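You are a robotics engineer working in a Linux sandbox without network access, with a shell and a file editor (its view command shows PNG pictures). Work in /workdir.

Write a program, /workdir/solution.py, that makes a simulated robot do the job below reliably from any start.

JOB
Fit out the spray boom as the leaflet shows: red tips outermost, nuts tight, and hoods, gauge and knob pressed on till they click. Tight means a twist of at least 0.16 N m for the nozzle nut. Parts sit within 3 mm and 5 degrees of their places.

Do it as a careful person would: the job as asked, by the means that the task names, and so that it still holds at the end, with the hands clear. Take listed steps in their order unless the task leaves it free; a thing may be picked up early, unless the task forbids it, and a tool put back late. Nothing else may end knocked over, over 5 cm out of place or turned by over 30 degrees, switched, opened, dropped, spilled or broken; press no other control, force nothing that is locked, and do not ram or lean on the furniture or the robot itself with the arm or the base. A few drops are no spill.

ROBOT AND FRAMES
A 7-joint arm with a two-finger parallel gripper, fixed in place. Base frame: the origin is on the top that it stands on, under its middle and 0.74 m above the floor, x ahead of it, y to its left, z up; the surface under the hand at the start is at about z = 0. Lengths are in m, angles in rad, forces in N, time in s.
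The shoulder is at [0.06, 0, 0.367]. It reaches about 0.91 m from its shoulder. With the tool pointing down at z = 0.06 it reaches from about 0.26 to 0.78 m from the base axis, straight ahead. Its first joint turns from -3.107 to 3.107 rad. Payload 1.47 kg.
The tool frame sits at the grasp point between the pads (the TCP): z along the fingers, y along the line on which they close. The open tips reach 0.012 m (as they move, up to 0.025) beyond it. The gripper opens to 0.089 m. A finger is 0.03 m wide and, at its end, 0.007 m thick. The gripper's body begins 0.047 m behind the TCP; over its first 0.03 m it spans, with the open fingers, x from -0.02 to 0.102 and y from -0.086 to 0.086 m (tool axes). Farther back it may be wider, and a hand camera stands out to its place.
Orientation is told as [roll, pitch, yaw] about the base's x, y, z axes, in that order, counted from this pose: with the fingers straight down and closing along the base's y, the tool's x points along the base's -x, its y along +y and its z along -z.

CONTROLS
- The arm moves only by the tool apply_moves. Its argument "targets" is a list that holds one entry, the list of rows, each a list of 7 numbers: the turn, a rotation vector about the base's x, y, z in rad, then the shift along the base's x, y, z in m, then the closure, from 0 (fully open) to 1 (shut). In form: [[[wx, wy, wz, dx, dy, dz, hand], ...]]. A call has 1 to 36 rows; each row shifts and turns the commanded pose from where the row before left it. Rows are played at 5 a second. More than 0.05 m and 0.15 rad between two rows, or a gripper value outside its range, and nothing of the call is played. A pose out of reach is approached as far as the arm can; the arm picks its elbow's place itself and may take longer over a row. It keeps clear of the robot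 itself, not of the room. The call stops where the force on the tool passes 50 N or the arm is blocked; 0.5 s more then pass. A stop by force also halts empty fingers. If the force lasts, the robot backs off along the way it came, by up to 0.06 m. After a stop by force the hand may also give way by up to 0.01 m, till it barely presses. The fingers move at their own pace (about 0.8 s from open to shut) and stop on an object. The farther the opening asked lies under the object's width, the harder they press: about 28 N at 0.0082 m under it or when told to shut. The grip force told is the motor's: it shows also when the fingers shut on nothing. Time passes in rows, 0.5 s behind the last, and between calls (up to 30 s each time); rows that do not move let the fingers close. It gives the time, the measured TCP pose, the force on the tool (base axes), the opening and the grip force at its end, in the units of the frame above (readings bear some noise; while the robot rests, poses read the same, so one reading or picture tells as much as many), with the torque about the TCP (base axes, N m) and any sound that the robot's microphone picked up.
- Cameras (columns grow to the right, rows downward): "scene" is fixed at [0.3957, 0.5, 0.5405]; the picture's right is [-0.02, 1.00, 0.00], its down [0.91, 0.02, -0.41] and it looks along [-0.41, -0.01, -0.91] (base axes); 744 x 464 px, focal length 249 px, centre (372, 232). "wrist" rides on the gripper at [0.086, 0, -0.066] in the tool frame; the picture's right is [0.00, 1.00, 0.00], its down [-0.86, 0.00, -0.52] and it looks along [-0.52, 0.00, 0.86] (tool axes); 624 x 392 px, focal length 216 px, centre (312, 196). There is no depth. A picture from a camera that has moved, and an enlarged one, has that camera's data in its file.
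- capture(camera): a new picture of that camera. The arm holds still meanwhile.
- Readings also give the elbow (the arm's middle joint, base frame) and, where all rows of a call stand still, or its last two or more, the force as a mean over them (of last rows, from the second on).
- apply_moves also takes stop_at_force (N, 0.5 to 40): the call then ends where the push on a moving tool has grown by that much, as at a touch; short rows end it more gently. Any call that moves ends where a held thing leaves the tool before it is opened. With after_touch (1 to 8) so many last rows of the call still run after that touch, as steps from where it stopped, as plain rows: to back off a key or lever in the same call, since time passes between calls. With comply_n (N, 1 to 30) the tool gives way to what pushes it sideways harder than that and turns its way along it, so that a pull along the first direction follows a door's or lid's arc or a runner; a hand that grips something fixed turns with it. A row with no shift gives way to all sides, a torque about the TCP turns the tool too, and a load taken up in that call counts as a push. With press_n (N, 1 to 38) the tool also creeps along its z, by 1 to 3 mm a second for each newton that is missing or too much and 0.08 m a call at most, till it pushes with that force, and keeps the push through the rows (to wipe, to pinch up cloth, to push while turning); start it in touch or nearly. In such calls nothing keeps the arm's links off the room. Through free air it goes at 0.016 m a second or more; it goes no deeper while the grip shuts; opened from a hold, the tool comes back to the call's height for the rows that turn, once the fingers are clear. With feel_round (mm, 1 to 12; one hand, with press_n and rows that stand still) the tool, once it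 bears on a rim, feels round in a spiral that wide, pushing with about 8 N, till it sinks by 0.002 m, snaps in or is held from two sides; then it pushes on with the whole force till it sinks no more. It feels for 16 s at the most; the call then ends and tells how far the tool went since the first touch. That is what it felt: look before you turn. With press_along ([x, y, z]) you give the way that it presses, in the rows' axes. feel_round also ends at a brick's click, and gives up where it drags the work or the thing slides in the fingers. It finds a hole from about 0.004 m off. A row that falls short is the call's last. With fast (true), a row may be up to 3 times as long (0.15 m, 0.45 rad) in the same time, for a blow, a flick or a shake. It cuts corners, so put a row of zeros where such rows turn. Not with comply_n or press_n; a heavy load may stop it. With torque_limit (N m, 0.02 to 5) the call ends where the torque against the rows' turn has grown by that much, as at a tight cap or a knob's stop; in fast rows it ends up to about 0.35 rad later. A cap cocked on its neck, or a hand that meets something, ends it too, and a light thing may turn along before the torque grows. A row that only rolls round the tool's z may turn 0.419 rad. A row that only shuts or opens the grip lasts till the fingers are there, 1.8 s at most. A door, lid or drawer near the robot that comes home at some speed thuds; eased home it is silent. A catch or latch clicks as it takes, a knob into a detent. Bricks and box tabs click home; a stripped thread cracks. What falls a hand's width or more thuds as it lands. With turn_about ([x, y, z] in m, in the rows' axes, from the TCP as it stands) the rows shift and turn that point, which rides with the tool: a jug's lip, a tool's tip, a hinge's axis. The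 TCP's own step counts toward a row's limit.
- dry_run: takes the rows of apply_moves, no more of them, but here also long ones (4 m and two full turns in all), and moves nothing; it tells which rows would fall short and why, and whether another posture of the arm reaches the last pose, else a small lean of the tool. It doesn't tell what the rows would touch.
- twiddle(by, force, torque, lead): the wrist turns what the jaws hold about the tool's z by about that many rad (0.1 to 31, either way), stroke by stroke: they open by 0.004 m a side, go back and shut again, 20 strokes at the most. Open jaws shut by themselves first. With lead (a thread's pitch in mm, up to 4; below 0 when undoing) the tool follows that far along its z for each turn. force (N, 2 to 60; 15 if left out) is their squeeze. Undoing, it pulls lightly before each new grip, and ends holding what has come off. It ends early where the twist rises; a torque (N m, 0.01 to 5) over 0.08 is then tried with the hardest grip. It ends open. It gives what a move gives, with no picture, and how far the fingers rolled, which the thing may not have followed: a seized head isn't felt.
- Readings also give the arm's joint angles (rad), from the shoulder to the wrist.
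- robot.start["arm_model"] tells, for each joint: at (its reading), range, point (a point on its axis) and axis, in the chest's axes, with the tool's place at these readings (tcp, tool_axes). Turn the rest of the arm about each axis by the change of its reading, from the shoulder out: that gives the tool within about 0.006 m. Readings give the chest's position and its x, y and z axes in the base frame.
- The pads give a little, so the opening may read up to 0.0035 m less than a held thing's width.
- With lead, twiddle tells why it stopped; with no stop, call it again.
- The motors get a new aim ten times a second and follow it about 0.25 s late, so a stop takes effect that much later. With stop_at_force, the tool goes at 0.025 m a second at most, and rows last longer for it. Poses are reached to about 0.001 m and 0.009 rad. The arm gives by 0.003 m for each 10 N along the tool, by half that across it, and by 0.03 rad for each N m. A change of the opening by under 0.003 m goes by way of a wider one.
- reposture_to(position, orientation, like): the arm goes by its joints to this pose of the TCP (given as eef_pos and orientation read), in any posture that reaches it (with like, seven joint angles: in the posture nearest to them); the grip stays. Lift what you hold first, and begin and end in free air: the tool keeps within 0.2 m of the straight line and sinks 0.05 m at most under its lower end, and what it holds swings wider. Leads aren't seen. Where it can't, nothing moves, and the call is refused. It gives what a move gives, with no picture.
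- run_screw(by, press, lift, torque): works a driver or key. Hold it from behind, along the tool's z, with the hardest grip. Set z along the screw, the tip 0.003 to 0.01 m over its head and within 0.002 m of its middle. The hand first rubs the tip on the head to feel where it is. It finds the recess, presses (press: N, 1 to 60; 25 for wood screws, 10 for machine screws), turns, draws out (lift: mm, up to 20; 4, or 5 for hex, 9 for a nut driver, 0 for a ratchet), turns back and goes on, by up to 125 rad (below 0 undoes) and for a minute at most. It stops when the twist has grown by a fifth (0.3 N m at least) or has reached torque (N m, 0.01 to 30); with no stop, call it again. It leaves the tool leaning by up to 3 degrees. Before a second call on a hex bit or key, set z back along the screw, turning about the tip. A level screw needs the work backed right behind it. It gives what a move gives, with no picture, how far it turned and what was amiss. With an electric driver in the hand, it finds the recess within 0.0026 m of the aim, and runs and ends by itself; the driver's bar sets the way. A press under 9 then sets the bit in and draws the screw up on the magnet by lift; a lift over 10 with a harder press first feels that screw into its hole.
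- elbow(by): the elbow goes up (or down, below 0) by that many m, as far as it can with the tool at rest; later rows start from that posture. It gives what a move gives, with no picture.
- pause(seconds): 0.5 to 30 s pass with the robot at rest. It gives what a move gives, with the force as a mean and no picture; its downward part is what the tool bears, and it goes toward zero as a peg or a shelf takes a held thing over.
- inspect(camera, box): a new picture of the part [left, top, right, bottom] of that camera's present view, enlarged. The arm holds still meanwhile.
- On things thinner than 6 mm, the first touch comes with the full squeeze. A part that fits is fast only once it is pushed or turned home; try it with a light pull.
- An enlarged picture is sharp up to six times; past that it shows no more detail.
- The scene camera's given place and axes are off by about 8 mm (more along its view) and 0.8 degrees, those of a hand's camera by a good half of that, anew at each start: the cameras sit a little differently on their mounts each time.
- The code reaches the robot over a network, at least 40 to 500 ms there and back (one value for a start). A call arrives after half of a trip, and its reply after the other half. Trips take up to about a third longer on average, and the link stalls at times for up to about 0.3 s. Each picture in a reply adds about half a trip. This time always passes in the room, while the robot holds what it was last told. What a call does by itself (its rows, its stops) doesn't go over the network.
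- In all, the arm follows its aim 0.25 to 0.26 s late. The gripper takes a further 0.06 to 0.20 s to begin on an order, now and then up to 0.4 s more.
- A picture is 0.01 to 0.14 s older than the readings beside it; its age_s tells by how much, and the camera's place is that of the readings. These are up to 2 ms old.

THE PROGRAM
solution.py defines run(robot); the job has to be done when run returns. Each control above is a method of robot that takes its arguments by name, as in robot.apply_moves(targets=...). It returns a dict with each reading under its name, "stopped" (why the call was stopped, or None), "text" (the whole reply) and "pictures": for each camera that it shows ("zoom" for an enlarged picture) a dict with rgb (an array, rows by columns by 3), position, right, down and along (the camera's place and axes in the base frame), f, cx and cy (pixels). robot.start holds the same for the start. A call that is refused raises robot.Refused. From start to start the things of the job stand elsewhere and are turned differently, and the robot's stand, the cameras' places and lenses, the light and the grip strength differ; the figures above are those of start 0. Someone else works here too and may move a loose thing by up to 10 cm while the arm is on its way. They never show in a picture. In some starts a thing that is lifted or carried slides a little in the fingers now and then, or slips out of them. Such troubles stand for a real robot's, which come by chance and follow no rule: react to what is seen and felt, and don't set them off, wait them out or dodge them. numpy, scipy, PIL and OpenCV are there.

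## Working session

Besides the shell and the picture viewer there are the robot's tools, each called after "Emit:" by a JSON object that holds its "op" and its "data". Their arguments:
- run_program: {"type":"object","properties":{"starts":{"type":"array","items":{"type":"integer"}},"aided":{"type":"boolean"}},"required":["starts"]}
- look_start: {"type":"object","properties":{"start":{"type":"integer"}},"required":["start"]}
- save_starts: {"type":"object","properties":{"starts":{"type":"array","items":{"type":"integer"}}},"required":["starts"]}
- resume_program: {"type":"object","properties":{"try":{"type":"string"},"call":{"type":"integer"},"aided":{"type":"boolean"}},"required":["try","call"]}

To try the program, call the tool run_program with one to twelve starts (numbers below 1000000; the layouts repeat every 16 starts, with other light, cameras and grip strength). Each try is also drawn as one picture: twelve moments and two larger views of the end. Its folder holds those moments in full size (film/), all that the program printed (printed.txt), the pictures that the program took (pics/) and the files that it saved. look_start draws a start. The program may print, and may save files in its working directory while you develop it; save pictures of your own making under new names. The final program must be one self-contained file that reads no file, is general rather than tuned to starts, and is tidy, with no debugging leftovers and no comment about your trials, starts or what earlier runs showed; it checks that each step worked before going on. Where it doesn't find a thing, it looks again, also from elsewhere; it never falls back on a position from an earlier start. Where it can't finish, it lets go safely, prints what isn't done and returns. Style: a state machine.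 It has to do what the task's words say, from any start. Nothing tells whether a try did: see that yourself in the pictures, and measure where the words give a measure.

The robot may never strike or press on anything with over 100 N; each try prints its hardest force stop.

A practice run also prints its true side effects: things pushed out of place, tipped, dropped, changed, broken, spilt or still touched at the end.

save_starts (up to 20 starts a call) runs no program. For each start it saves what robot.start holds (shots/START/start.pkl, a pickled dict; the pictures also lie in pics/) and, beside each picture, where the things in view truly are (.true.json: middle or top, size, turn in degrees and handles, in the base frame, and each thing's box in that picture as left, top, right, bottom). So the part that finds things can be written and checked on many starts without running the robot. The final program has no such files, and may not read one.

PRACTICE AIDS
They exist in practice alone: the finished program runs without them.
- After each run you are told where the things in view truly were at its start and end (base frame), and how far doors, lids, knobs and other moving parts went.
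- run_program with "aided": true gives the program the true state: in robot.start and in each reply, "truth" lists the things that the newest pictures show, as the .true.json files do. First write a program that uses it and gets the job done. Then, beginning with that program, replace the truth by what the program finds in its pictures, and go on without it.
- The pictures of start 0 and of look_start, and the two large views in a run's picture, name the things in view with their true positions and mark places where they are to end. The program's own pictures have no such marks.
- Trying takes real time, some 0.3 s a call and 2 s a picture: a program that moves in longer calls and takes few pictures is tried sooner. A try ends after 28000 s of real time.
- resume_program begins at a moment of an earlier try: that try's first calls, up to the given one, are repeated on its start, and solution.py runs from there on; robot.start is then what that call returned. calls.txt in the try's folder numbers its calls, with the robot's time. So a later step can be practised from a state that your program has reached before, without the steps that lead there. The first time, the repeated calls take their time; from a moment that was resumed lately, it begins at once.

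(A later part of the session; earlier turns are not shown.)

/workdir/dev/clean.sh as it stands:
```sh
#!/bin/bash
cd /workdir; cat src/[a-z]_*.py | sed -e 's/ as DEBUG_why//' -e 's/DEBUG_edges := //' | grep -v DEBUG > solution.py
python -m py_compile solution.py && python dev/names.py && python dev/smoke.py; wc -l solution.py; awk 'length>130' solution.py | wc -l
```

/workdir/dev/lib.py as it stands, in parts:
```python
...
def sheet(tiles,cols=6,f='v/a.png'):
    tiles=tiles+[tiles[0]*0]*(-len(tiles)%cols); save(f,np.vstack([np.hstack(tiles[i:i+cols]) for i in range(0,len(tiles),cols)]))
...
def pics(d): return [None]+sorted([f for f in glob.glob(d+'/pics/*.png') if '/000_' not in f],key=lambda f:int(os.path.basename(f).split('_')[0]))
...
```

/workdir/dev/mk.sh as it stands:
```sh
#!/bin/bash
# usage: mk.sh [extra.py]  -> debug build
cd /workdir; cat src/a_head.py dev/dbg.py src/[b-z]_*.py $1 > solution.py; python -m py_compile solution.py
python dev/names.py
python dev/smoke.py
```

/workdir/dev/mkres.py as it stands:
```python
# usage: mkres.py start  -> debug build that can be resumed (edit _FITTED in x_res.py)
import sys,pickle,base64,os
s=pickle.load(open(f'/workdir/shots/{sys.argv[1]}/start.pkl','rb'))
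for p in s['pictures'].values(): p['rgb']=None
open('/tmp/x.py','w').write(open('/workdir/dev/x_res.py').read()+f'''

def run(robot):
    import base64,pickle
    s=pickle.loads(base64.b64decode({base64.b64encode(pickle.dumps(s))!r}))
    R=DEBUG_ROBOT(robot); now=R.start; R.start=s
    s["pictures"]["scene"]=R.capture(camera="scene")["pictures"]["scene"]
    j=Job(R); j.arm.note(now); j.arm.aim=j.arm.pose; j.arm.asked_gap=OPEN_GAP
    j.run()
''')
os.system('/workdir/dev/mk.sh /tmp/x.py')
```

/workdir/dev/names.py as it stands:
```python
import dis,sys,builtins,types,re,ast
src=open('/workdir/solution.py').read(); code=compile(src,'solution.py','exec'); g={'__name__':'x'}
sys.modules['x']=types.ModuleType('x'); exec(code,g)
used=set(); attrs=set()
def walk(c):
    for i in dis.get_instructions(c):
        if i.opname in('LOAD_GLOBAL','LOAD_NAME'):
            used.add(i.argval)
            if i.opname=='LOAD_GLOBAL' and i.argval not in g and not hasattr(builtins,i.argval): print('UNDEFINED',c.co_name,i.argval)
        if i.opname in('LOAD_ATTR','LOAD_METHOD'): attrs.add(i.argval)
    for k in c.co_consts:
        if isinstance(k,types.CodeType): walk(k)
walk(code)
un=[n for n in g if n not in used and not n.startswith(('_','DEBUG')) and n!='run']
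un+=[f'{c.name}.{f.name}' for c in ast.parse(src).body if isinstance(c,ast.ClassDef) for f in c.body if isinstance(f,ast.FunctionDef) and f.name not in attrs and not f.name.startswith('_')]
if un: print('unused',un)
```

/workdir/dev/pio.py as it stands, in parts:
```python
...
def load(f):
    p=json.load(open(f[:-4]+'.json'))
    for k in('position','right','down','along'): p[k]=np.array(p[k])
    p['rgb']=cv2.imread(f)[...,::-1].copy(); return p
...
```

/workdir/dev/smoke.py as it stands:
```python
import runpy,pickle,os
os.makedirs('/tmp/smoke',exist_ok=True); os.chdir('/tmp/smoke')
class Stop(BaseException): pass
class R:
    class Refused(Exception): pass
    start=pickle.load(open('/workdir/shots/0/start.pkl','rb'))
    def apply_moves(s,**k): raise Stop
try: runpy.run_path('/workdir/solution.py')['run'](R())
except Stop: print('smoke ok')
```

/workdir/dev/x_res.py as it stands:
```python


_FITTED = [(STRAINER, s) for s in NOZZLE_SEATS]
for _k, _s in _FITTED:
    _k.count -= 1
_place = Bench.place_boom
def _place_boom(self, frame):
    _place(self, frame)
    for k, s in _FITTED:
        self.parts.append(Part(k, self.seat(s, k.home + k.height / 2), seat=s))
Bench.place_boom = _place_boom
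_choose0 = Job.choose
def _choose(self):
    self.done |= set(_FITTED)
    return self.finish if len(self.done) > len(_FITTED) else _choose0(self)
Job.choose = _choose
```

Emit:
{"op": "resume_program", "data": {"try": "064_start4017", "call": 326, "aided": true}}

```text
start 4017: the program ran to its end; ended at 759 s after 174 calls; force stops 0; side effects: none; picture: runs/066_start4017/film.png
truly, at the start (base frame, m): gauze strainer middle [0.672, 0.08, 0.013], turned 143.0 degrees; red spray tip middle [0.308, -0.02, 0.01], turned 10.0 degrees; gauze strainer middle [0.622, 0.185, 0.013], turned -83.0 degrees; blue spray tip middle [0.289, 0.183, 0.01], turned -74.0 degrees; gauze strainer middle [0.508, 0.177, 0.013], turned -84.0 degrees; blue spray tip middle [0.336, 0.008, 0.01], turned -106.0 degrees; gauze strainer middle [0.365, 0.065, 0.013], turned 165.0 degrees; red spray tip middle [0.294, 0.023, 0.01], turned -72.0 degrees; nozzle nut middle [0.688, 0.308, 0.011], turned -96.0 degrees; drift hood middle [0.522, 0.299, 0.025], turned 173.0 degrees; nozzle nut middle [0.312, 0.274, 0.011], turned -91.0 degrees; drift hood middle [0.742, 0.137, 0.025], turned 56.0 degrees; nozzle nut middle [0.041, -0.335, 0.011], turned 40.0 degrees; drift hood middle [0.057, -0.233, 0.025], turned -110.0 degrees; nozzle nut middle [0.211, -0.315, 0.011], turned 63.0 degrees; drift hood middle [-0.065, -0.349, 0.025], turned -14.0 degrees
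truly, at the end (base frame, m): gauze strainer middle [0.41, 0.014, 0.06], turned 142.0 degrees; red spray tip middle [0.308, -0.02, 0.01], turned 10.0 degrees; gauze strainer middle [0.212, -0.184, 0.06], turned -157.0 degrees; blue spray tip middle [0.289, 0.183, 0.01], turned -74.0 degrees; gauze strainer middle [0.509, 0.114, 0.06], turned -136.0 degrees; blue spray tip middle [0.336, 0.008, 0.01], turned -106.0 degrees; gauze strainer middle [0.311, -0.085, 0.06], turned 140.0 degrees; red spray tip middle [0.51, 0.113, 0.077], turned 156.0 degrees; nozzle nut middle [0.688, 0.308, 0.011], turned -96.0 degrees; drift hood middle [0.522, 0.299, 0.025], turned 173.0 degrees; nozzle nut middle [0.312, 0.274, 0.011], turned -91.0 degrees; drift hood middle [0.742, 0.137, 0.025], turned 56.0 degrees; nozzle nut middle [0.041, -0.335, 0.011], turned 40.0 degrees; drift hood middle [0.057, -0.233, 0.025], turned -110.0 degrees; nozzle nut middle [0.211, -0.315, 0.011], turned 63.0 degrees; drift hood middle [-0.065, -0.349, 0.025], turned -14.0 degrees
[106] relocate red tip 180 104
Not done: red tip on nozzle 1, blue tip on nozzle 2, blue tip on nozzle 3, nut on nozzle 1, nut on nozzle 2, nut on nozzle 3, nut on nozzle 4, hood on nozzle 1, hood on nozzle 2, hood on nozzle 3, hood on nozzle 4, gauge on tee, knob on tap
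```

```bash
cd /workdir && export OMP_NUM_THREADS=1 OPENBLAS_NUM_THREADS=1; sed -i 's/^_FITTED = .*/_FITTED = [(STRAINER, s) for s in NOZZLE_SEATS] + [(RED_TIP, "nozzle 1"), (RED_TIP, "nozzle 4"), (BLUE_TIP, "nozzle 2")]/' dev/x_res.py; python dev/mkres.py 4027 2>&1 | tail -1
```

```text
AttributeError: 'R' object has no attribute 'capture'
```

Emit:
{"op": "resume_program", "data": {"try": "064_start4027", "call": 632, "aided": true}}

```text
start 4027: the program ran to its end; ended at 1205 s after 272 calls; force stops 0; side effects: none; picture: runs/067_start4027/film.png
truly, at the start (base frame, m): gauze strainer middle [0.168, 0.617, 0.013], turned -173.0 degrees; red spray tip middle [0.274, 0.24, 0.007], turned -98.0 degrees; gauze strainer middle [0.268, 0.092, 0.013], turned -84.0 degrees; blue spray tip middle [0.154, 0.31, 0.01], turned -52.0 degrees; gauze strainer middle [0.127, 0.449, 0.013], turned 137.0 degrees; blue spray tip middle [0.465, -0.062, 0.01], turned 148.0 degrees; gauze strainer middle [0.268, 0.561, 0.013], turned 173.0 degrees; red spray tip middle [0.173, -0.195, 0.01], turned -6.0 degrees; nozzle nut middle [0.109, 0.586, 0.011], turned -59.0 degrees; drift hood middle [0.415, 0.604, 0.025], turned 45.0 degrees; nozzle nut middle [0.349, 0.526, 0.011], turned -115.0 degrees; drift hood middle [0.255, 0.316, 0.025], turned -162.0 degrees; nozzle nut middle [0.253, 0.173, 0.011], turned -39.0 degrees; drift hood middle [0.506, -0.197, 0.025], turned 166.0 degrees; nozzle nut middle [0.56, -0.104, 0.011], turned -18.0 degrees; drift hood middle [0.22, -0.122, 0.025], turned 24.0 degrees
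truly, at the end (base frame, m): gauze strainer middle [0.33, 0.02, 0.06], turned 113.0 degrees; red spray tip middle [0.33, 0.44, 0.077], turned 51.0 degrees; gauze strainer middle [0.33, 0.16, 0.06], turned -77.0 degrees; blue spray tip middle [0.331, 0.299, 0.077], turned -138.0 degrees; gauze strainer middle [0.33, 0.44, 0.06], turned 130.0 degrees; blue spray tip middle [0.33, 0.16, 0.077], turned -172.0 degrees; gauze strainer middle [0.33, 0.299, 0.06], turned 157.0 degrees; red spray tip middle [0.33, 0.019, 0.077], turned 58.0 degrees; nozzle nut middle [0.109, 0.586, 0.011], turned -59.0 degrees; drift hood middle [0.415, 0.604, 0.025], turned 45.0 degrees; nozzle nut middle [0.349, 0.526, 0.011], turned -115.0 degrees; drift hood middle [0.03, 0.47, 0.025], turned -121.0 degrees; nozzle nut middle [0.253, 0.173, 0.011], turned -39.0 degrees; drift hood middle [0.506, -0.197, 0.025], turned 166.0 degrees; nozzle nut middle [0.56, -0.104, 0.011], turned -18.0 degrees; drift hood middle [0.22, -0.122, 0.025], turned 24.0 degrees
[94] forget blue tip [0.242 0.327 0.01 ]
[201] relocate hood 0 0
Not done: nut on nozzle 1, nut on nozzle 2, nut on nozzle 3, nut on nozzle 4, hood on nozzle 1, hood on nozzle 2, hood on nozzle 3, hood on nozzle 4, gauge on tee, knob on tap
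```

```bash
cd /workdir && cp -r src src_v12 && dev/clean.sh && cp solution.py dev/clean_v12.py && grep -c -i debug solution.py; diff dev/clean_v11.py dev/clean_v12.py | grep -c '^[<>]'
```

```text
smoke ok
2070 solution.py
0
0
114
```

Emit:
{"op": "run_program", "data": {"starts": [3080,3081,3082,3083,3084,3085,3086,3087,3088,3089,3090,3091]}}

```text
start 3080: the program ran to its end; ended at 1646 s after 853 calls; force stops 0; side effects: none; picture: runs/068_start3080/film.png
truly, at the start (base frame, m): gauze strainer middle [0.274, 0.669, 0.013], turned -81.0 degrees; red spray tip middle [0.214, 0.386, 0.01], turned 156.0 degrees; gauze strainer middle [0.066, 0.654, 0.013], turned -170.0 degrees; blue spray tip middle [0.206, 0.432, 0.01], turned 120.0 degrees; gauze strainer middle [0.353, 0.548, 0.013], turned -132.0 degrees; blue spray tip middle [0.182, -0.02, 0.01], turned 73.0 degrees; gauze strainer middle [0.232, 0.496, 0.013], turned -7.0 degrees; red spray tip middle [0.06, 0.328, 0.01], turned -173.0 degrees; nozzle nut middle [0.235, 0.571, 0.011], turned 24.0 degrees; drift hood middle [0.468, 0.696, 0.025], turned 152.0 degrees; nozzle nut middle [0.199, 0.659, 0.011], turned -170.0 degrees; drift hood middle [0.357, 0.649, 0.025], turned -67.0 degrees; nozzle nut middle [0.182, -0.211, 0.011], turned -103.0 degrees; drift hood middle [0.391, -0.147, 0.025], turned -146.0 degrees; nozzle nut middle [0.235, -0.062, 0.011], turned 3.0 degrees; drift hood middle [0.289, -0.142, 0.025], turned 69.0 degrees
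truly, at the end (base frame, m): red spray tip middle [0.28, 0.49, 0.077], turned 127.0 degrees; blue spray tip middle [0.28, 0.35, 0.077], turned 178.0 degrees; blue spray tip middle [0.28, 0.21, 0.077], turned 129.0 degrees; red spray tip middle [0.28, 0.07, 0.077], turned 112.0 degrees; nozzle nut middle [0.28, 0.49, 0.068], turned -77.0 degrees; drift hood middle [0.28, 0.35, 0.068], turned 155.0 degrees; nozzle nut middle [0.28, 0.35, 0.069], turned 145.0 degrees; drift hood middle [0.28, 0.49, 0.068], turned -67.0 degrees; nozzle nut middle [0.28, 0.07, 0.068], turned -115.0 degrees; drift hood middle [0.28, 0.07, 0.068], turned -105.0 degrees; nozzle nut middle [0.28, 0.21, 0.069], turned 41.0 degrees; drift hood middle [0.28, 0.21, 0.068], turned 149.0 degrees; pressure gauge middle [0.28, 0.28, 0.064], turned -68.0 degrees; tap knob middle [0.36, 0.28, 0.065], turned 159.0 degrees; boom pipe middle [0.343, 0.28, 0.041], turned -90.0 degrees; leaflet middle [0.578, 0.397, 0.133], turned -89.0 degrees
The boom is fitted out.

start 3081: the program ran to its end; ended at 1547 s after 815 calls; force stops 0; side effects: none; picture: runs/068_start3081/film.png
truly, at the start (base frame, m): gauze strainer middle [0.42, 0.471, 0.013], turned 169.0 degrees; red spray tip middle [0.46, 0.199, 0.01], turned -53.0 degrees; gauze strainer middle [0.422, 0.359, 0.013], turned -154.0 degrees; blue spray tip middle [0.475, 0.396, 0.01], turned -6.0 degrees; gauze strainer middle [0.539, 0.414, 0.013], turned -80.0 degrees; blue spray tip middle [0.195, -0.248, 0.01], turned -178.0 degrees; gauze strainer middle [0.366, 0.292, 0.013], turned -104.0 degrees; nozzle nut middle [0.548, 0.297, 0.011], turned 47.0 degrees; drift hood middle [0.774, 0.312, 0.025],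 turned 13.0 degrees; nozzle nut middle [0.379, 0.149, 0.011], turned 13.0 degrees; drift hood middle [0.737, 0.208, 0.025], turned -150.0 degrees; nozzle nut middle [0.095, -0.307, 0.011], turned 31.0 degrees; drift hood middle [0.4, -0.299, 0.025], turned -103.0 degrees; nozzle nut middle [0.274, -0.289, 0.011], turned 98.0 degrees; drift hood middle [0.059, -0.236, 0.025], turned -51.0 degrees; pressure gauge middle [0.242, 0.196, 0.018], turned -97.0 degrees
truly, at the end (base frame, m): blue spray tip middle [0.445, 0.12, 0.077], turned -32.0 degrees; red spray tip middle [0.247, -0.078, 0.077], turned -47.0 degrees; drift hood middle [0.545, 0.219, 0.068], turned 11.0 degrees; nozzle nut middle [0.445, 0.12, 0.068], turned 28.0 degrees; drift hood middle [0.445, 0.12, 0.068], turned -149.0 degrees; nozzle nut middle [0.247, -0.078, 0.069], turned 74.0 degrees; drift hood middle [0.247, -0.078, 0.068], turned 10.0 degrees; nozzle nut middle [0.346, 0.021, 0.068], turned 64.0 degrees; drift hood middle [0.346, 0.021, 0.068], turned 44.0 degrees; pressure gauge middle [0.396, 0.071, 0.064], turned -130.0 degrees; tap knob middle [0.452, 0.014, 0.065], turned -122.0 degrees; boom pipe middle [0.44, 0.026, 0.041], turned -135.0 degrees; leaflet middle [0.6, -0.116, 0.133], turned -137.0 degrees
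The boom is fitted out.

start 3082: the program ran to its end; ended at 1527 s after 806 calls; force stops 0; side effects: none; picture: runs/068_start3082/film.png
truly, at the start (base frame, m): gauze strainer middle [0.323, 0.682, 0.013], turned -33.0 degrees; red spray tip middle [0.099, 0.249, 0.01], turned -66.0 degrees; gauze strainer middle [0.454, 0.563, 0.013], turned -17.0 degrees; blue spray tip middle [0.284, 0.034, 0.01], turned 134.0 degrees; gauze strainer middle [0.271, 0.499, 0.013], turned -22.0 degrees; blue spray tip middle [0.272, -0.036, 0.01], turned 6.0 degrees; gauze strainer middle [0.241, 0.324, 0.013], turned -19.0 degrees; red spray tip middle [0.136, 0.261, 0.01], turned 137.0 degrees; nozzle nut middle [0.155, 0.522, 0.011], turned 106.0 degrees; drift hood middle [0.396, 0.564, 0.025], turned -1.0 degrees; nozzle nut middle [0.389, 0.485, 0.011], turned -12.0 degrees; drift hood middle [0.039, 0.481, 0.025], turned -5.0 degrees; nozzle nut middle [0.212, -0.267, 0.011], turned 158.0 degrees; drift hood middle [0.337, -0.126, 0.025], turned 23.0 degrees; nozzle nut middle [0.52, -0.132, 0.011], turned -174.0 degrees; drift hood middle [0.379, -0.229, 0.025], turned -62.0 degrees
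truly, at the end (base frame, m): red spray tip middle [0.33, -0.03, 0.077], turned -157.0 degrees; blue spray tip middle [0.33, 0.249, 0.077], turned 176.0 degrees; blue spray tip middle [0.33, 0.11, 0.077], turned 33.0 degrees; red spray tip middle [0.329, 0.389, 0.077], turned 117.0 degrees; nozzle nut middle [0.33, 0.25, 0.069], turned 62.0 degrees; drift hood middle [0.33, 0.25, 0.068], turned -14.0 degrees; nozzle nut middle [0.33, 0.39, 0.069], turned -31.0 degrees; drift hood middle [0.33, 0.39, 0.068], turned -47.0 degrees; nozzle nut middle [0.33, 0.11, 0.068], turned 153.0 degrees; drift hood middle [0.33, -0.03, 0.068], turned 70.0 degrees; drift hood middle [0.33, 0.11, 0.068], turned -3.0 degrees; pressure gauge middle [0.33, 0.18, 0.064], turned 53.0 degrees; tap knob middle [0.41, 0.18, 0.065], turned -125.0 degrees; boom pipe middle [0.393, 0.18, 0.041], turned -90.0 degrees; leaflet middle [0.607, 0.174, 0.133], turned -89.0 degrees
The boom is fitted out.

start 3083: the program ran to its end; ended at 1378 s after 820 calls; force stops 0; side effects: none; picture: runs/068_start3083/film.png
truly, at the start (base frame, m): gauze strainer middle [0.169, 0.617, 0.013], turned -173.0 degrees; red spray tip middle [0.274, 0.24, 0.007], turned -98.0 degrees; gauze strainer middle [0.268, 0.092, 0.013], turned -84.0 degrees; blue spray tip middle [0.154, 0.31, 0.01], turned -52.0 degrees; gauze strainer middle [0.127, 0.449, 0.013], turned 137.0 degrees; blue spray tip middle [0.465, -0.062, 0.01], turned 148.0 degrees; gauze strainer middle [0.268, 0.561, 0.013], turned 173.0 degrees; red spray tip middle [0.173, -0.195, 0.01], turned -6.0 degrees; nozzle nut middle [0.109, 0.586, 0.011], turned -59.0 degrees; drift hood middle [0.415, 0.603, 0.025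], turned 45.0 degrees; nozzle nut middle [0.349, 0.526, 0.011], turned -115.0 degrees; drift hood middle [0.255, 0.316, 0.025], turned -162.0 degrees; nozzle nut middle [0.253, 0.172, 0.011], turned -39.0 degrees; drift hood middle [0.506, -0.198, 0.025], turned 166.0 degrees; nozzle nut middle [0.56, -0.104, 0.011], turned -18.0 degrees; drift hood middle [0.22, -0.122, 0.025], turned 24.0 degrees
truly, at the end (base frame, m): blue spray tip middle [0.331, 0.299, 0.077], turned -74.0 degrees; blue spray tip middle [0.33, 0.16, 0.077], turned -170.0 degrees; red spray tip middle [0.33, 0.02, 0.077], turned 59.0 degrees; nozzle nut middle [0.33, 0.3, 0.069], turned -112.0 degrees; drift hood middle [0.331, 0.44, 0.068], turned 44.0 degrees; nozzle nut middle [0.331, 0.44, 0.068], turned 134.0 degrees; drift hood middle [0.33, 0.3, 0.068], turned -157.0 degrees; nozzle nut middle [0.33, 0.16, 0.069], turned -171.0 degrees; drift hood middle [0.33, 0.02, 0.068], turned -166.0 degrees; nozzle nut middle [0.33, 0.02, 0.069], turned -2.0 degrees; drift hood middle [0.33, 0.16, 0.068], turned 92.0 degrees; pressure gauge middle [0.33, 0.23, 0.064], turned -93.0 degrees; tap knob middle [0.41, 0.229, 0.065], turned 171.0 degrees; boom pipe middle [0.393, 0.23, 0.041], turned -90.0 degrees; leaflet middle [0.618, 0.233, 0.133], turned -94.0 degrees
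The boom is fitted out.

start 3084: the program ran to its end; ended at 1676 s after 903 calls; force stops 0; side effects: none; picture: runs/068_start3084/film.png
truly, at the start (base frame, m): gauze strainer middle [0.3, -0.082, 0.013], turned 0.0 degrees; red spray tip middle [0.326, 0.092, 0.01], turned -39.0 degrees; gauze strainer middle [0.586, 0.075, 0.013], turned 178.0 degrees; blue spray tip middle [0.451, 0.064, 0.01], turned -10.0 degrees; gauze strainer middle [0.208, -0.149, 0.013], turned 87.0 degrees; blue spray tip middle [0.396, 0.004, 0.01], turned 173.0 degrees; gauze strainer middle [0.53, 0.108, 0.013], turned -142.0 degrees; red spray tip middle [0.124, -0.359, 0.01], turned -151.0 degrees; nozzle nut middle [0.527, 0.168, 0.011], turned 21.0 degrees; drift hood middle [0.294, 0.183, 0.025], turned 5.0 degrees; nozzle nut middle [0.544, 0.338, 0.011], turned 27.0 degrees; drift hood middle [0.656, 0.336, 0.025], turned 102.0 degrees; nozzle nut middle [0.146, -0.32, 0.011], turned 59.0 degrees; drift hood middle [0.347, -0.441, 0.025], turned -131.0 degrees; nozzle nut middle [-0.008, -0.306, 0.011], turned -173.0 degrees; drift hood middle [0.177, -0.524, 0.025], turned -63.0 degrees
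truly, at the end (base frame, m): blue spray tip middle [0.31, -0.156, 0.077], turned 175.0 degrees; blue spray tip middle [0.41, -0.057, 0.077], turned -148.0 degrees; red spray tip middle [0.212, -0.254, 0.077], turned -118.0 degrees; nozzle nut middle [0.41, -0.057, 0.068], turned -114.0 degrees; drift hood middle [0.509, 0.042, 0.068], turned -30.0 degrees; drift hood middle [0.41, -0.057, 0.068], turned 65.0 degrees; nozzle nut middle [0.211, -0.254, 0.069], turned 93.0 degrees; drift hood middle [0.211, -0.254, 0.068], turned -134.0 degrees; nozzle nut middle [0.311, -0.156, 0.069], turned -98.0 degrees; drift hood middle [0.311, -0.156, 0.068], turned -17.0 degrees; pressure gauge middle [0.36, -0.106, 0.064], turned 40.0 degrees; tap knob middle [0.417, -0.163, 0.065], turned -105.0 degrees; boom pipe middle [0.405, -0.151, 0.041], turned -135.0 degrees; leaflet middle [0.609, -0.274, 0.133], turned -125.0 degrees
carry: the part has slipped out of the fingers
The boom is fitted out.

start 3085: the program ran to its end; ended at 1436 s after 823 calls; force stops 0; side effects: none; picture: runs/068_start3085/film.png
truly, at the start (base frame, m): gauze strainer middle [0.285, 0.382, 0.013], turned -14.0 degrees; red spray tip middle [0.158, 0.253, 0.01], turned -178.0 degrees; gauze strainer middle [0.419, 0.499, 0.013], turned -94.0 degrees; blue spray tip middle [0.281, 0.285, 0.01], turned -30.0 degrees; gauze strainer middle [0.076, 0.555, 0.013], turned -49.0 degrees; blue spray tip middle [0.262, -0.282, 0.01], turned -26.0 degrees; gauze strainer middle [0.28, 0.242, 0.013], turned -109.0 degrees; red spray tip middle [0.247, 0.142, 0.01], turned -123.0 degrees; nozzle nut middle [0.432, 0.637, 0.011], turned 24.0 degrees; drift hood middle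 [0.149, 0.516, 0.025], turned -176.0 degrees; nozzle nut middle [0.248, 0.458, 0.011], turned -67.0 degrees; drift hood middle [0.212, 0.734, 0.025], turned 35.0 degrees; nozzle nut middle [0.581, -0.125, 0.011], turned 26.0 degrees; drift hood middle [0.446, -0.136, 0.025], turned 11.0 degrees; nozzle nut middle [0.352, -0.089, 0.011], turned -10.0 degrees; drift hood middle [0.221, -0.119, 0.025], turned 103.0 degrees
truly, at the end (base frame, m): blue spray tip middle [0.33, 0.3, 0.077], turned 15.0 degrees; blue spray tip middle [0.33, 0.16, 0.077], turned 61.0 degrees; red spray tip middle [0.33, 0.02, 0.077], turned -128.0 degrees; drift hood middle [0.33, 0.3, 0.068], turned 154.0 degrees; nozzle nut middle [0.33, 0.3, 0.069], turned -42.0 degrees; drift hood middle [0.33, 0.44, 0.068], turned 14.0 degrees; nozzle nut middle [0.33, 0.16, 0.069], turned 64.0 degrees; drift hood middle [0.33, 0.02, 0.068], turned 33.0 degrees; nozzle nut middle [0.33, 0.02, 0.068], turned -76.0 degrees; drift hood middle [0.33, 0.16, 0.068], turned 168.0 degrees; pressure gauge middle [0.33, 0.23, 0.064], turned 35.0 degrees; tap knob middle [0.41, 0.23, 0.065], turned -109.0 degrees; boom pipe middle [0.393, 0.23, 0.041], turned -90.0 degrees; leaflet middle [0.63, 0.329, 0.133], turned -80.0 degrees
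The boom is fitted out.

start 3086: the program ran to its end; ended at 1432 s after 768 calls; force stops 0; side effects: none; picture: runs/068_start3086/film.png
truly, at the start (base frame, m): gauze strainer middle [0.738, 0.21, 0.013], turned 57.0 degrees; red spray tip middle [0.364, 0.162, 0.01], turned 154.0 degrees; gauze strainer middle [0.195, -0.03, 0.013], turned 178.0 degrees; gauze strainer middle [0.578, 0.071, 0.013], turned -42.0 degrees; blue spray tip middle [0.36, -0.035, 0.01], turned 68.0 degrees; gauze strainer middle [0.348, 0.292, 0.013], turned 127.0 degrees; red spray tip middle [0.014, -0.215, 0.01], turned -118.0 degrees; nozzle nut middle [0.418, 0.188, 0.011], turned -117.0 degrees; drift hood middle [0.656, 0.126, 0.025], turned -3.0 degrees; nozzle nut middle [0.392, 0.248, 0.011], turned -102.0 degrees; drift hood middle [0.616, 0.256, 0.025], turned 31.0 degrees; nozzle nut middle [0.074, -0.277, 0.011], turned 158.0 degrees; drift hood middle [0.163, -0.319, 0.025], turned 124.0 degrees; nozzle nut middle [0.303, -0.457, 0.011], turned 69.0 degrees; drift hood middle [0.066, -0.417, 0.025], turned 45.0 degrees; pressure gauge middle [0.412, 0.028, 0.018], turned -156.0 degrees
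truly, at the end (base frame, m): blue spray tip middle [0.41, -0.056, 0.077], turned -51.0 degrees; blue spray tip middle [0.311, -0.155, 0.077], turned -97.0 degrees; red spray tip middle [0.212, -0.254, 0.077], turned -69.0 degrees; drift hood middle [0.41, -0.056, 0.068], turned -24.0 degrees; nozzle nut middle [0.41, -0.056, 0.068], turned -174.0 degrees; drift hood middle [0.509, 0.042, 0.068], turned 11.0 degrees; nozzle nut middle [0.311, -0.155, 0.069], turned -156.0 degrees; drift hood middle [0.311, -0.155, 0.068], turned -144.0 degrees; nozzle nut middle [0.212, -0.254, 0.069], turned 161.0 degrees; drift hood middle [0.212, -0.254, 0.068], turned 76.0 degrees; pressure gauge middle [0.36, -0.106, 0.064], turned 85.0 degrees; tap knob middle [0.417, -0.163, 0.065], turned -82.0 degrees; boom pipe middle [0.405, -0.15, 0.041], turned -135.0 degrees; leaflet middle [0.552, -0.354, 0.133], turned -133.0 degrees
The boom is fitted out.

start 3087: the program ran to its end; ended at 1549 s after 794 calls; force stops 0; side effects: none; picture: runs/068_start3087/film.png
truly, at the start (base frame, m): gauze strainer middle [0.454, 0.218, 0.013], turned -25.0 degrees; red spray tip middle [0.17, -0.044, 0.01], turned -49.0 degrees; gauze strainer middle [0.76, 0.065, 0.013], turned -130.0 degrees; blue spray tip middle [0.156, -0.181, 0.01], turned 43.0 degrees; gauze strainer middle [0.789, 0.121, 0.013], turned -138.0 degrees; blue spray tip middle [0.128, -0.285, 0.01], turned 54.0 degrees; gauze strainer middle [0.433, 0.035, 0.013], turned -118.0 degrees; red spray tip middle [0.269, -0.087, 0.01], turned 165.0 degrees; nozzle nut middle [0.767, 0.331, 0.011], turned 121.0 degrees; drift hood middle [0.499, 0.281, 0.025], turned 82.0 degrees; nozzle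 nut middle [0.486, 0.095, 0.011], turned 85.0 degrees; drift hood middle [0.626, 0.242, 0.025], turned -69.0 degrees; nozzle nut middle [0.322, -0.342, 0.011], turned -44.0 degrees; drift hood middle [0.395, -0.391, 0.025], turned 71.0 degrees; nozzle nut middle [0.222, -0.26, 0.011], turned 16.0 degrees; drift hood middle [0.161, -0.435, 0.025], turned -123.0 degrees
truly, at the end (base frame, m): blue spray tip middle [0.481, 0.014, 0.077], turned 106.0 degrees; blue spray tip middle [0.382, -0.085, 0.077], turned 117.0 degrees; red spray tip middle [0.283, -0.184, 0.077], turned 160.0 degrees; nozzle nut middle [0.58, 0.113, 0.068], turned 18.0 degrees; drift hood middle [0.481, 0.014, 0.068], turned 50.0 degrees; nozzle nut middle [0.481, 0.014, 0.068], turned 41.0 degrees; drift hood middle [0.58, 0.113, 0.068], turned -78.0 degrees; nozzle nut middle [0.282, -0.184, 0.069], turned -53.0 degrees; drift hood middle [0.381, -0.085, 0.068], turned 107.0 degrees; nozzle nut middle [0.381, -0.085, 0.068], turned 10.0 degrees; drift hood middle [0.282, -0.184, 0.068], turned -85.0 degrees; pressure gauge middle [0.431, -0.035, 0.064], turned 96.0 degrees; tap knob middle [0.488, -0.092, 0.065], turned 164.0 degrees; boom pipe middle [0.475, -0.08, 0.041], turned -135.0 degrees; leaflet middle [0.651, -0.212, 0.133], turned -130.0 degrees
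The boom is fitted out.

start 3088: the program ran to its end; ended at 1627 s after 842 calls; force stops 0; side effects: none; picture: runs/068_start3088/film.png
truly, at the start (base frame, m): gauze strainer middle [0.435, 0.566, 0.013], turned -162.0 degrees; red spray tip middle [0.09, 0.33, 0.01], turned 85.0 degrees; gauze strainer middle [0.188, 0.745, 0.013], turned 49.0 degrees; blue spray tip middle [0.278, 0.463, 0.01], turned 63.0 degrees; gauze strainer middle [0.277, 0.352, 0.013], turned -41.0 degrees; blue spray tip middle [0.332, 0.006, 0.01], turned 34.0 degrees; gauze strainer middle [0.156, 0.345, 0.013], turned -23.0 degrees; red spray tip middle [0.275, 0.221, 0.01], turned 106.0 degrees; nozzle nut middle [0.407, 0.682, 0.011], turned -34.0 degrees; drift hood middle [0.337, 0.58, 0.025], turned 124.0 degrees; nozzle nut middle [0.154, 0.701, 0.011], turned -168.0 degrees; drift hood middle [0.113, 0.426, 0.025], turned 133.0 degrees; nozzle nut middle [0.266, -0.221, 0.011], turned 39.0 degrees; drift hood middle [0.378, -0.055, 0.025], turned -90.0 degrees; nozzle nut middle [0.224, -0.165, 0.011], turned -176.0 degrees; drift hood middle [0.289, -0.083, 0.025], turned -106.0 degrees
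truly, at the end (base frame, m): blue spray tip middle [0.33, 0.35, 0.077], turned -62.0 degrees; blue spray tip middle [0.329, 0.21, 0.077], turned 156.0 degrees; red spray tip middle [0.329, 0.07, 0.077], turned 110.0 degrees; nozzle nut middle [0.33, 0.35, 0.069], turned -61.0 degrees; drift hood middle [0.33, 0.35, 0.068], turned 115.0 degrees; drift hood middle [0.33, 0.49, 0.068], turned 114.0 degrees; nozzle nut middle [0.33, 0.07, 0.069], turned 79.0 degrees; drift hood middle [0.33, 0.21, 0.068], turned -43.0 degrees; nozzle nut middle [0.33, 0.21, 0.068], turned -142.0 degrees; drift hood middle [0.33, 0.07, 0.068], turned -72.0 degrees; pressure gauge middle [0.33, 0.28, 0.064], turned 57.0 degrees; tap knob middle [0.41, 0.28, 0.065], turned 149.0 degrees; boom pipe middle [0.392, 0.28, 0.041], turned -90.0 degrees; leaflet middle [0.615, 0.238, 0.133], turned -85.0 degrees
The boom is fitted out.

start 3089: the program ran to its end; ended at 1566 s after 868 calls; force stops 0; side effects: none; picture: runs/068_start3089/film.png
truly, at the start (base frame, m): gauze strainer middle [0.672, 0.08, 0.013], turned 143.0 degrees; red spray tip middle [0.308, -0.02, 0.01], turned 10.0 degrees; gauze strainer middle [0.622, 0.185, 0.013], turned -83.0 degrees; blue spray tip middle [0.289, 0.183, 0.01], turned -74.0 degrees; gauze strainer middle [0.508, 0.177, 0.013], turned -84.0 degrees; blue spray tip middle [0.336, 0.008, 0.01], turned -106.0 degrees; gauze strainer middle [0.365, 0.065, 0.013], turned 165.0 degrees; red spray tip middle [0.294, 0.023, 0.01], turned -72.0 degrees; nozzle nut middle [0.688, 0.308, 0.011], turned -96.0 degrees; drift hood middle [0.522, 0.299, 0.025], turned 173.0 degrees; nozzle nut middle [0.312, 0.274, 0.011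], turned -91.0 degrees; drift hood middle [0.742, 0.137, 0.025], turned 56.0 degrees; nozzle nut middle [0.041, -0.335, 0.011], turned 40.0 degrees; drift hood middle [0.057, -0.233, 0.025], turned -110.0 degrees; nozzle nut middle [0.211, -0.315, 0.011], turned 63.0 degrees; drift hood middle [-0.065, -0.349, 0.025], turned -14.0 degrees
truly, at the end (base frame, m): red spray tip middle [0.212, -0.184, 0.077], turned 5.0 degrees; blue spray tip middle [0.311, -0.085, 0.077], turned 11.0 degrees; blue spray tip middle [0.411, 0.014, 0.077], turned -58.0 degrees; drift hood middle [0.509, 0.113, 0.068], turned 154.0 degrees; nozzle nut middle [0.41, 0.014, 0.068], turned 154.0 degrees; drift hood middle [0.41, 0.014, 0.068], turned 49.0 degrees; nozzle nut middle [0.311, -0.084, 0.068], turned 28.0 degrees; drift hood middle [0.311, -0.084, 0.068], turned -37.0 degrees; nozzle nut middle [0.212, -0.183, 0.069], turned 63.0 degrees; drift hood middle [0.212, -0.183, 0.068], turned 53.0 degrees; pressure gauge middle [0.361, -0.035, 0.064], turned 28.0 degrees; tap knob middle [0.417, -0.092, 0.065], turned 74.0 degrees; boom pipe middle [0.405, -0.079, 0.041], turned -135.0 degrees; leaflet middle [0.541, -0.289, 0.133], turned -145.0 degrees
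The boom is fitted out.

start 3090: the program ran to its end; ended at 1539 s after 811 calls; force stops 0; side effects: none; picture: runs/068_start3090/film.png
truly, at the start (base frame, m): gauze strainer middle [0.509, 0.346, 0.013], turned -9.0 degrees; gauze strainer middle [0.32, 0.289, 0.013], turned -104.0 degrees; blue spray tip middle [0.487, 0.165, 0.01], turned 151.0 degrees; gauze strainer middle [0.716, 0.205, 0.013], turned -119.0 degrees; blue spray tip middle [0.259, 0.164, 0.01], turned 62.0 degrees; gauze strainer middle [0.432, 0.107, 0.013], turned 134.0 degrees; red spray tip middle [0.385, -0.318, 0.01], turned -153.0 degrees; nozzle nut middle [0.659, 0.274, 0.011], turned -86.0 degrees; drift hood middle [0.81, 0.217, 0.025], turned 72.0 degrees; nozzle nut middle [0.461, 0.397, 0.011], turned -103.0 degrees; drift hood middle [0.55, 0.444, 0.025], turned -169.0 degrees; nozzle nut middle [0.147, -0.28, 0.011], turned 25.0 degrees; drift hood middle [0.206, -0.219, 0.025], turned 106.0 degrees; nozzle nut middle [0.179, 0.067, 0.011], turned 170.0 degrees; drift hood middle [0.076, -0.312, 0.025], turned -75.0 degrees; pressure gauge middle [0.371, 0.187, 0.018], turned -166.0 degrees
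truly, at the end (base frame, m): red spray tip middle [0.579, 0.184, 0.077], turned 4.0 degrees; blue spray tip middle [0.48, 0.085, 0.077], turned -151.0 degrees; red spray tip middle [0.282, -0.112, 0.077], turned -9.0 degrees; nozzle nut middle [0.58, 0.184, 0.069], turned -90.0 degrees; drift hood middle [0.48, 0.085, 0.068], turned 67.0 degrees; nozzle nut middle [0.48, 0.085, 0.069], turned -148.0 degrees; drift hood middle [0.58, 0.184, 0.068], turned 168.0 degrees; nozzle nut middle [0.381, -0.014, 0.068], turned 42.0 degrees; drift hood middle [0.381, -0.014, 0.068], turned 160.0 degrees; nozzle nut middle [0.282, -0.113, 0.069], turned 107.0 degrees; drift hood middle [0.282, -0.113, 0.068], turned -14.0 degrees; pressure gauge middle [0.431, 0.035, 0.064], turned 172.0 degrees; tap knob middle [0.487, -0.021, 0.065], turned 59.0 degrees; boom pipe middle [0.475, -0.009, 0.041], turned -135.0 degrees; leaflet middle [0.656, -0.152, 0.133], turned -133.0 degrees
The boom is fitted out.

start 3091: the program ran to its end; ended at 1547 s after 808 calls; force stops 0; side effects: none; picture: runs/068_start3091/film.png
truly, at the start (base frame, m): gauze strainer middle [0.602, 0.247, 0.013], turned 165.0 degrees; red spray tip middle [0.402, 0.071, 0.01], turned -4.0 degrees; gauze strainer middle [0.424, 0.33, 0.013], turned -140.0 degrees; blue spray tip middle [0.345, 0.23, 0.01], turned 35.0 degrees; gauze strainer middle [0.71, 0.204, 0.013], turned -79.0 degrees; blue spray tip middle [0.212, -0.094, 0.01], turned -145.0 degrees; gauze strainer middle [0.393, 0.248, 0.013], turned 20.0 degrees; red spray tip middle [0.152, -0.092, 0.01], turned 116.0 degrees; nozzle nut middle [0.413, 0.383, 0.011], turned -48.0 degrees; drift hood middle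 [0.695, 0.326, 0.025], turned 44.0 degrees; nozzle nut middle [0.495, 0.175, 0.011], turned 48.0 degrees; drift hood middle [0.776, 0.235, 0.025], turned -122.0 degrees; nozzle nut middle [0.34, -0.341, 0.011], turned -69.0 degrees; drift hood middle [0.187, -0.206, 0.025], turned 128.0 degrees; nozzle nut middle [0.088, -0.15, 0.011], turned -24.0 degrees; drift hood middle [0.167, -0.325, 0.025], turned -61.0 degrees
truly, at the end (base frame, m): blue spray tip middle [0.48, 0.085, 0.077], turned 8.0 degrees; red spray tip middle [0.282, -0.113, 0.077], turned 75.0 degrees; drift hood middle [0.48, 0.085, 0.068], turned 30.0 degrees; nozzle nut middle [0.48, 0.085, 0.068], turned 11.0 degrees; drift hood middle [0.579, 0.184, 0.068], turned -123.0 degrees; nozzle nut middle [0.381, -0.014, 0.069], turned 38.0 degrees; drift hood middle [0.381, -0.014, 0.068], turned -177.0 degrees; nozzle nut middle [0.282, -0.113, 0.069], turned 21.0 degrees; drift hood middle [0.282, -0.113, 0.068], turned -14.0 degrees; pressure gauge middle [0.431, 0.036, 0.064], turned -51.0 degrees; tap knob middle [0.487, -0.021, 0.065], turned -23.0 degrees; boom pipe middle [0.475, -0.009, 0.041], turned -135.0 degrees; leaflet middle [0.603, -0.215, 0.133], turned -144.0 degrees
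The boom is fitted out.
```

```bash
cd /workdir && export OMP_NUM_THREADS=1 OPENBLAS_NUM_THREADS=1; cat > dev/t77.py <<'E'
from lib import *
tiles=[]
for d in sorted(glob.glob(f'runs/{sys.argv[1]}_*')):
    for f in [f for f in pics(d)[1:] if 'zoom' in f][-6:]:
        im=load(f)['rgb']; h,w=im.shape[:2]; im=im[:,(w-h)//2:(w+h)//2]
        im=cv2.resize((255*(im/255.)**.65).astype('u1'),(128,128),interpolation=cv2.INTER_AREA)
        tiles.append(cv2.putText(im,d[-4:],(2,11),0,.4,(255,255,0)))
sheet(tiles,12,'v/end.png')
E
python dev/t77.py 068
```

```text
(no output)
```

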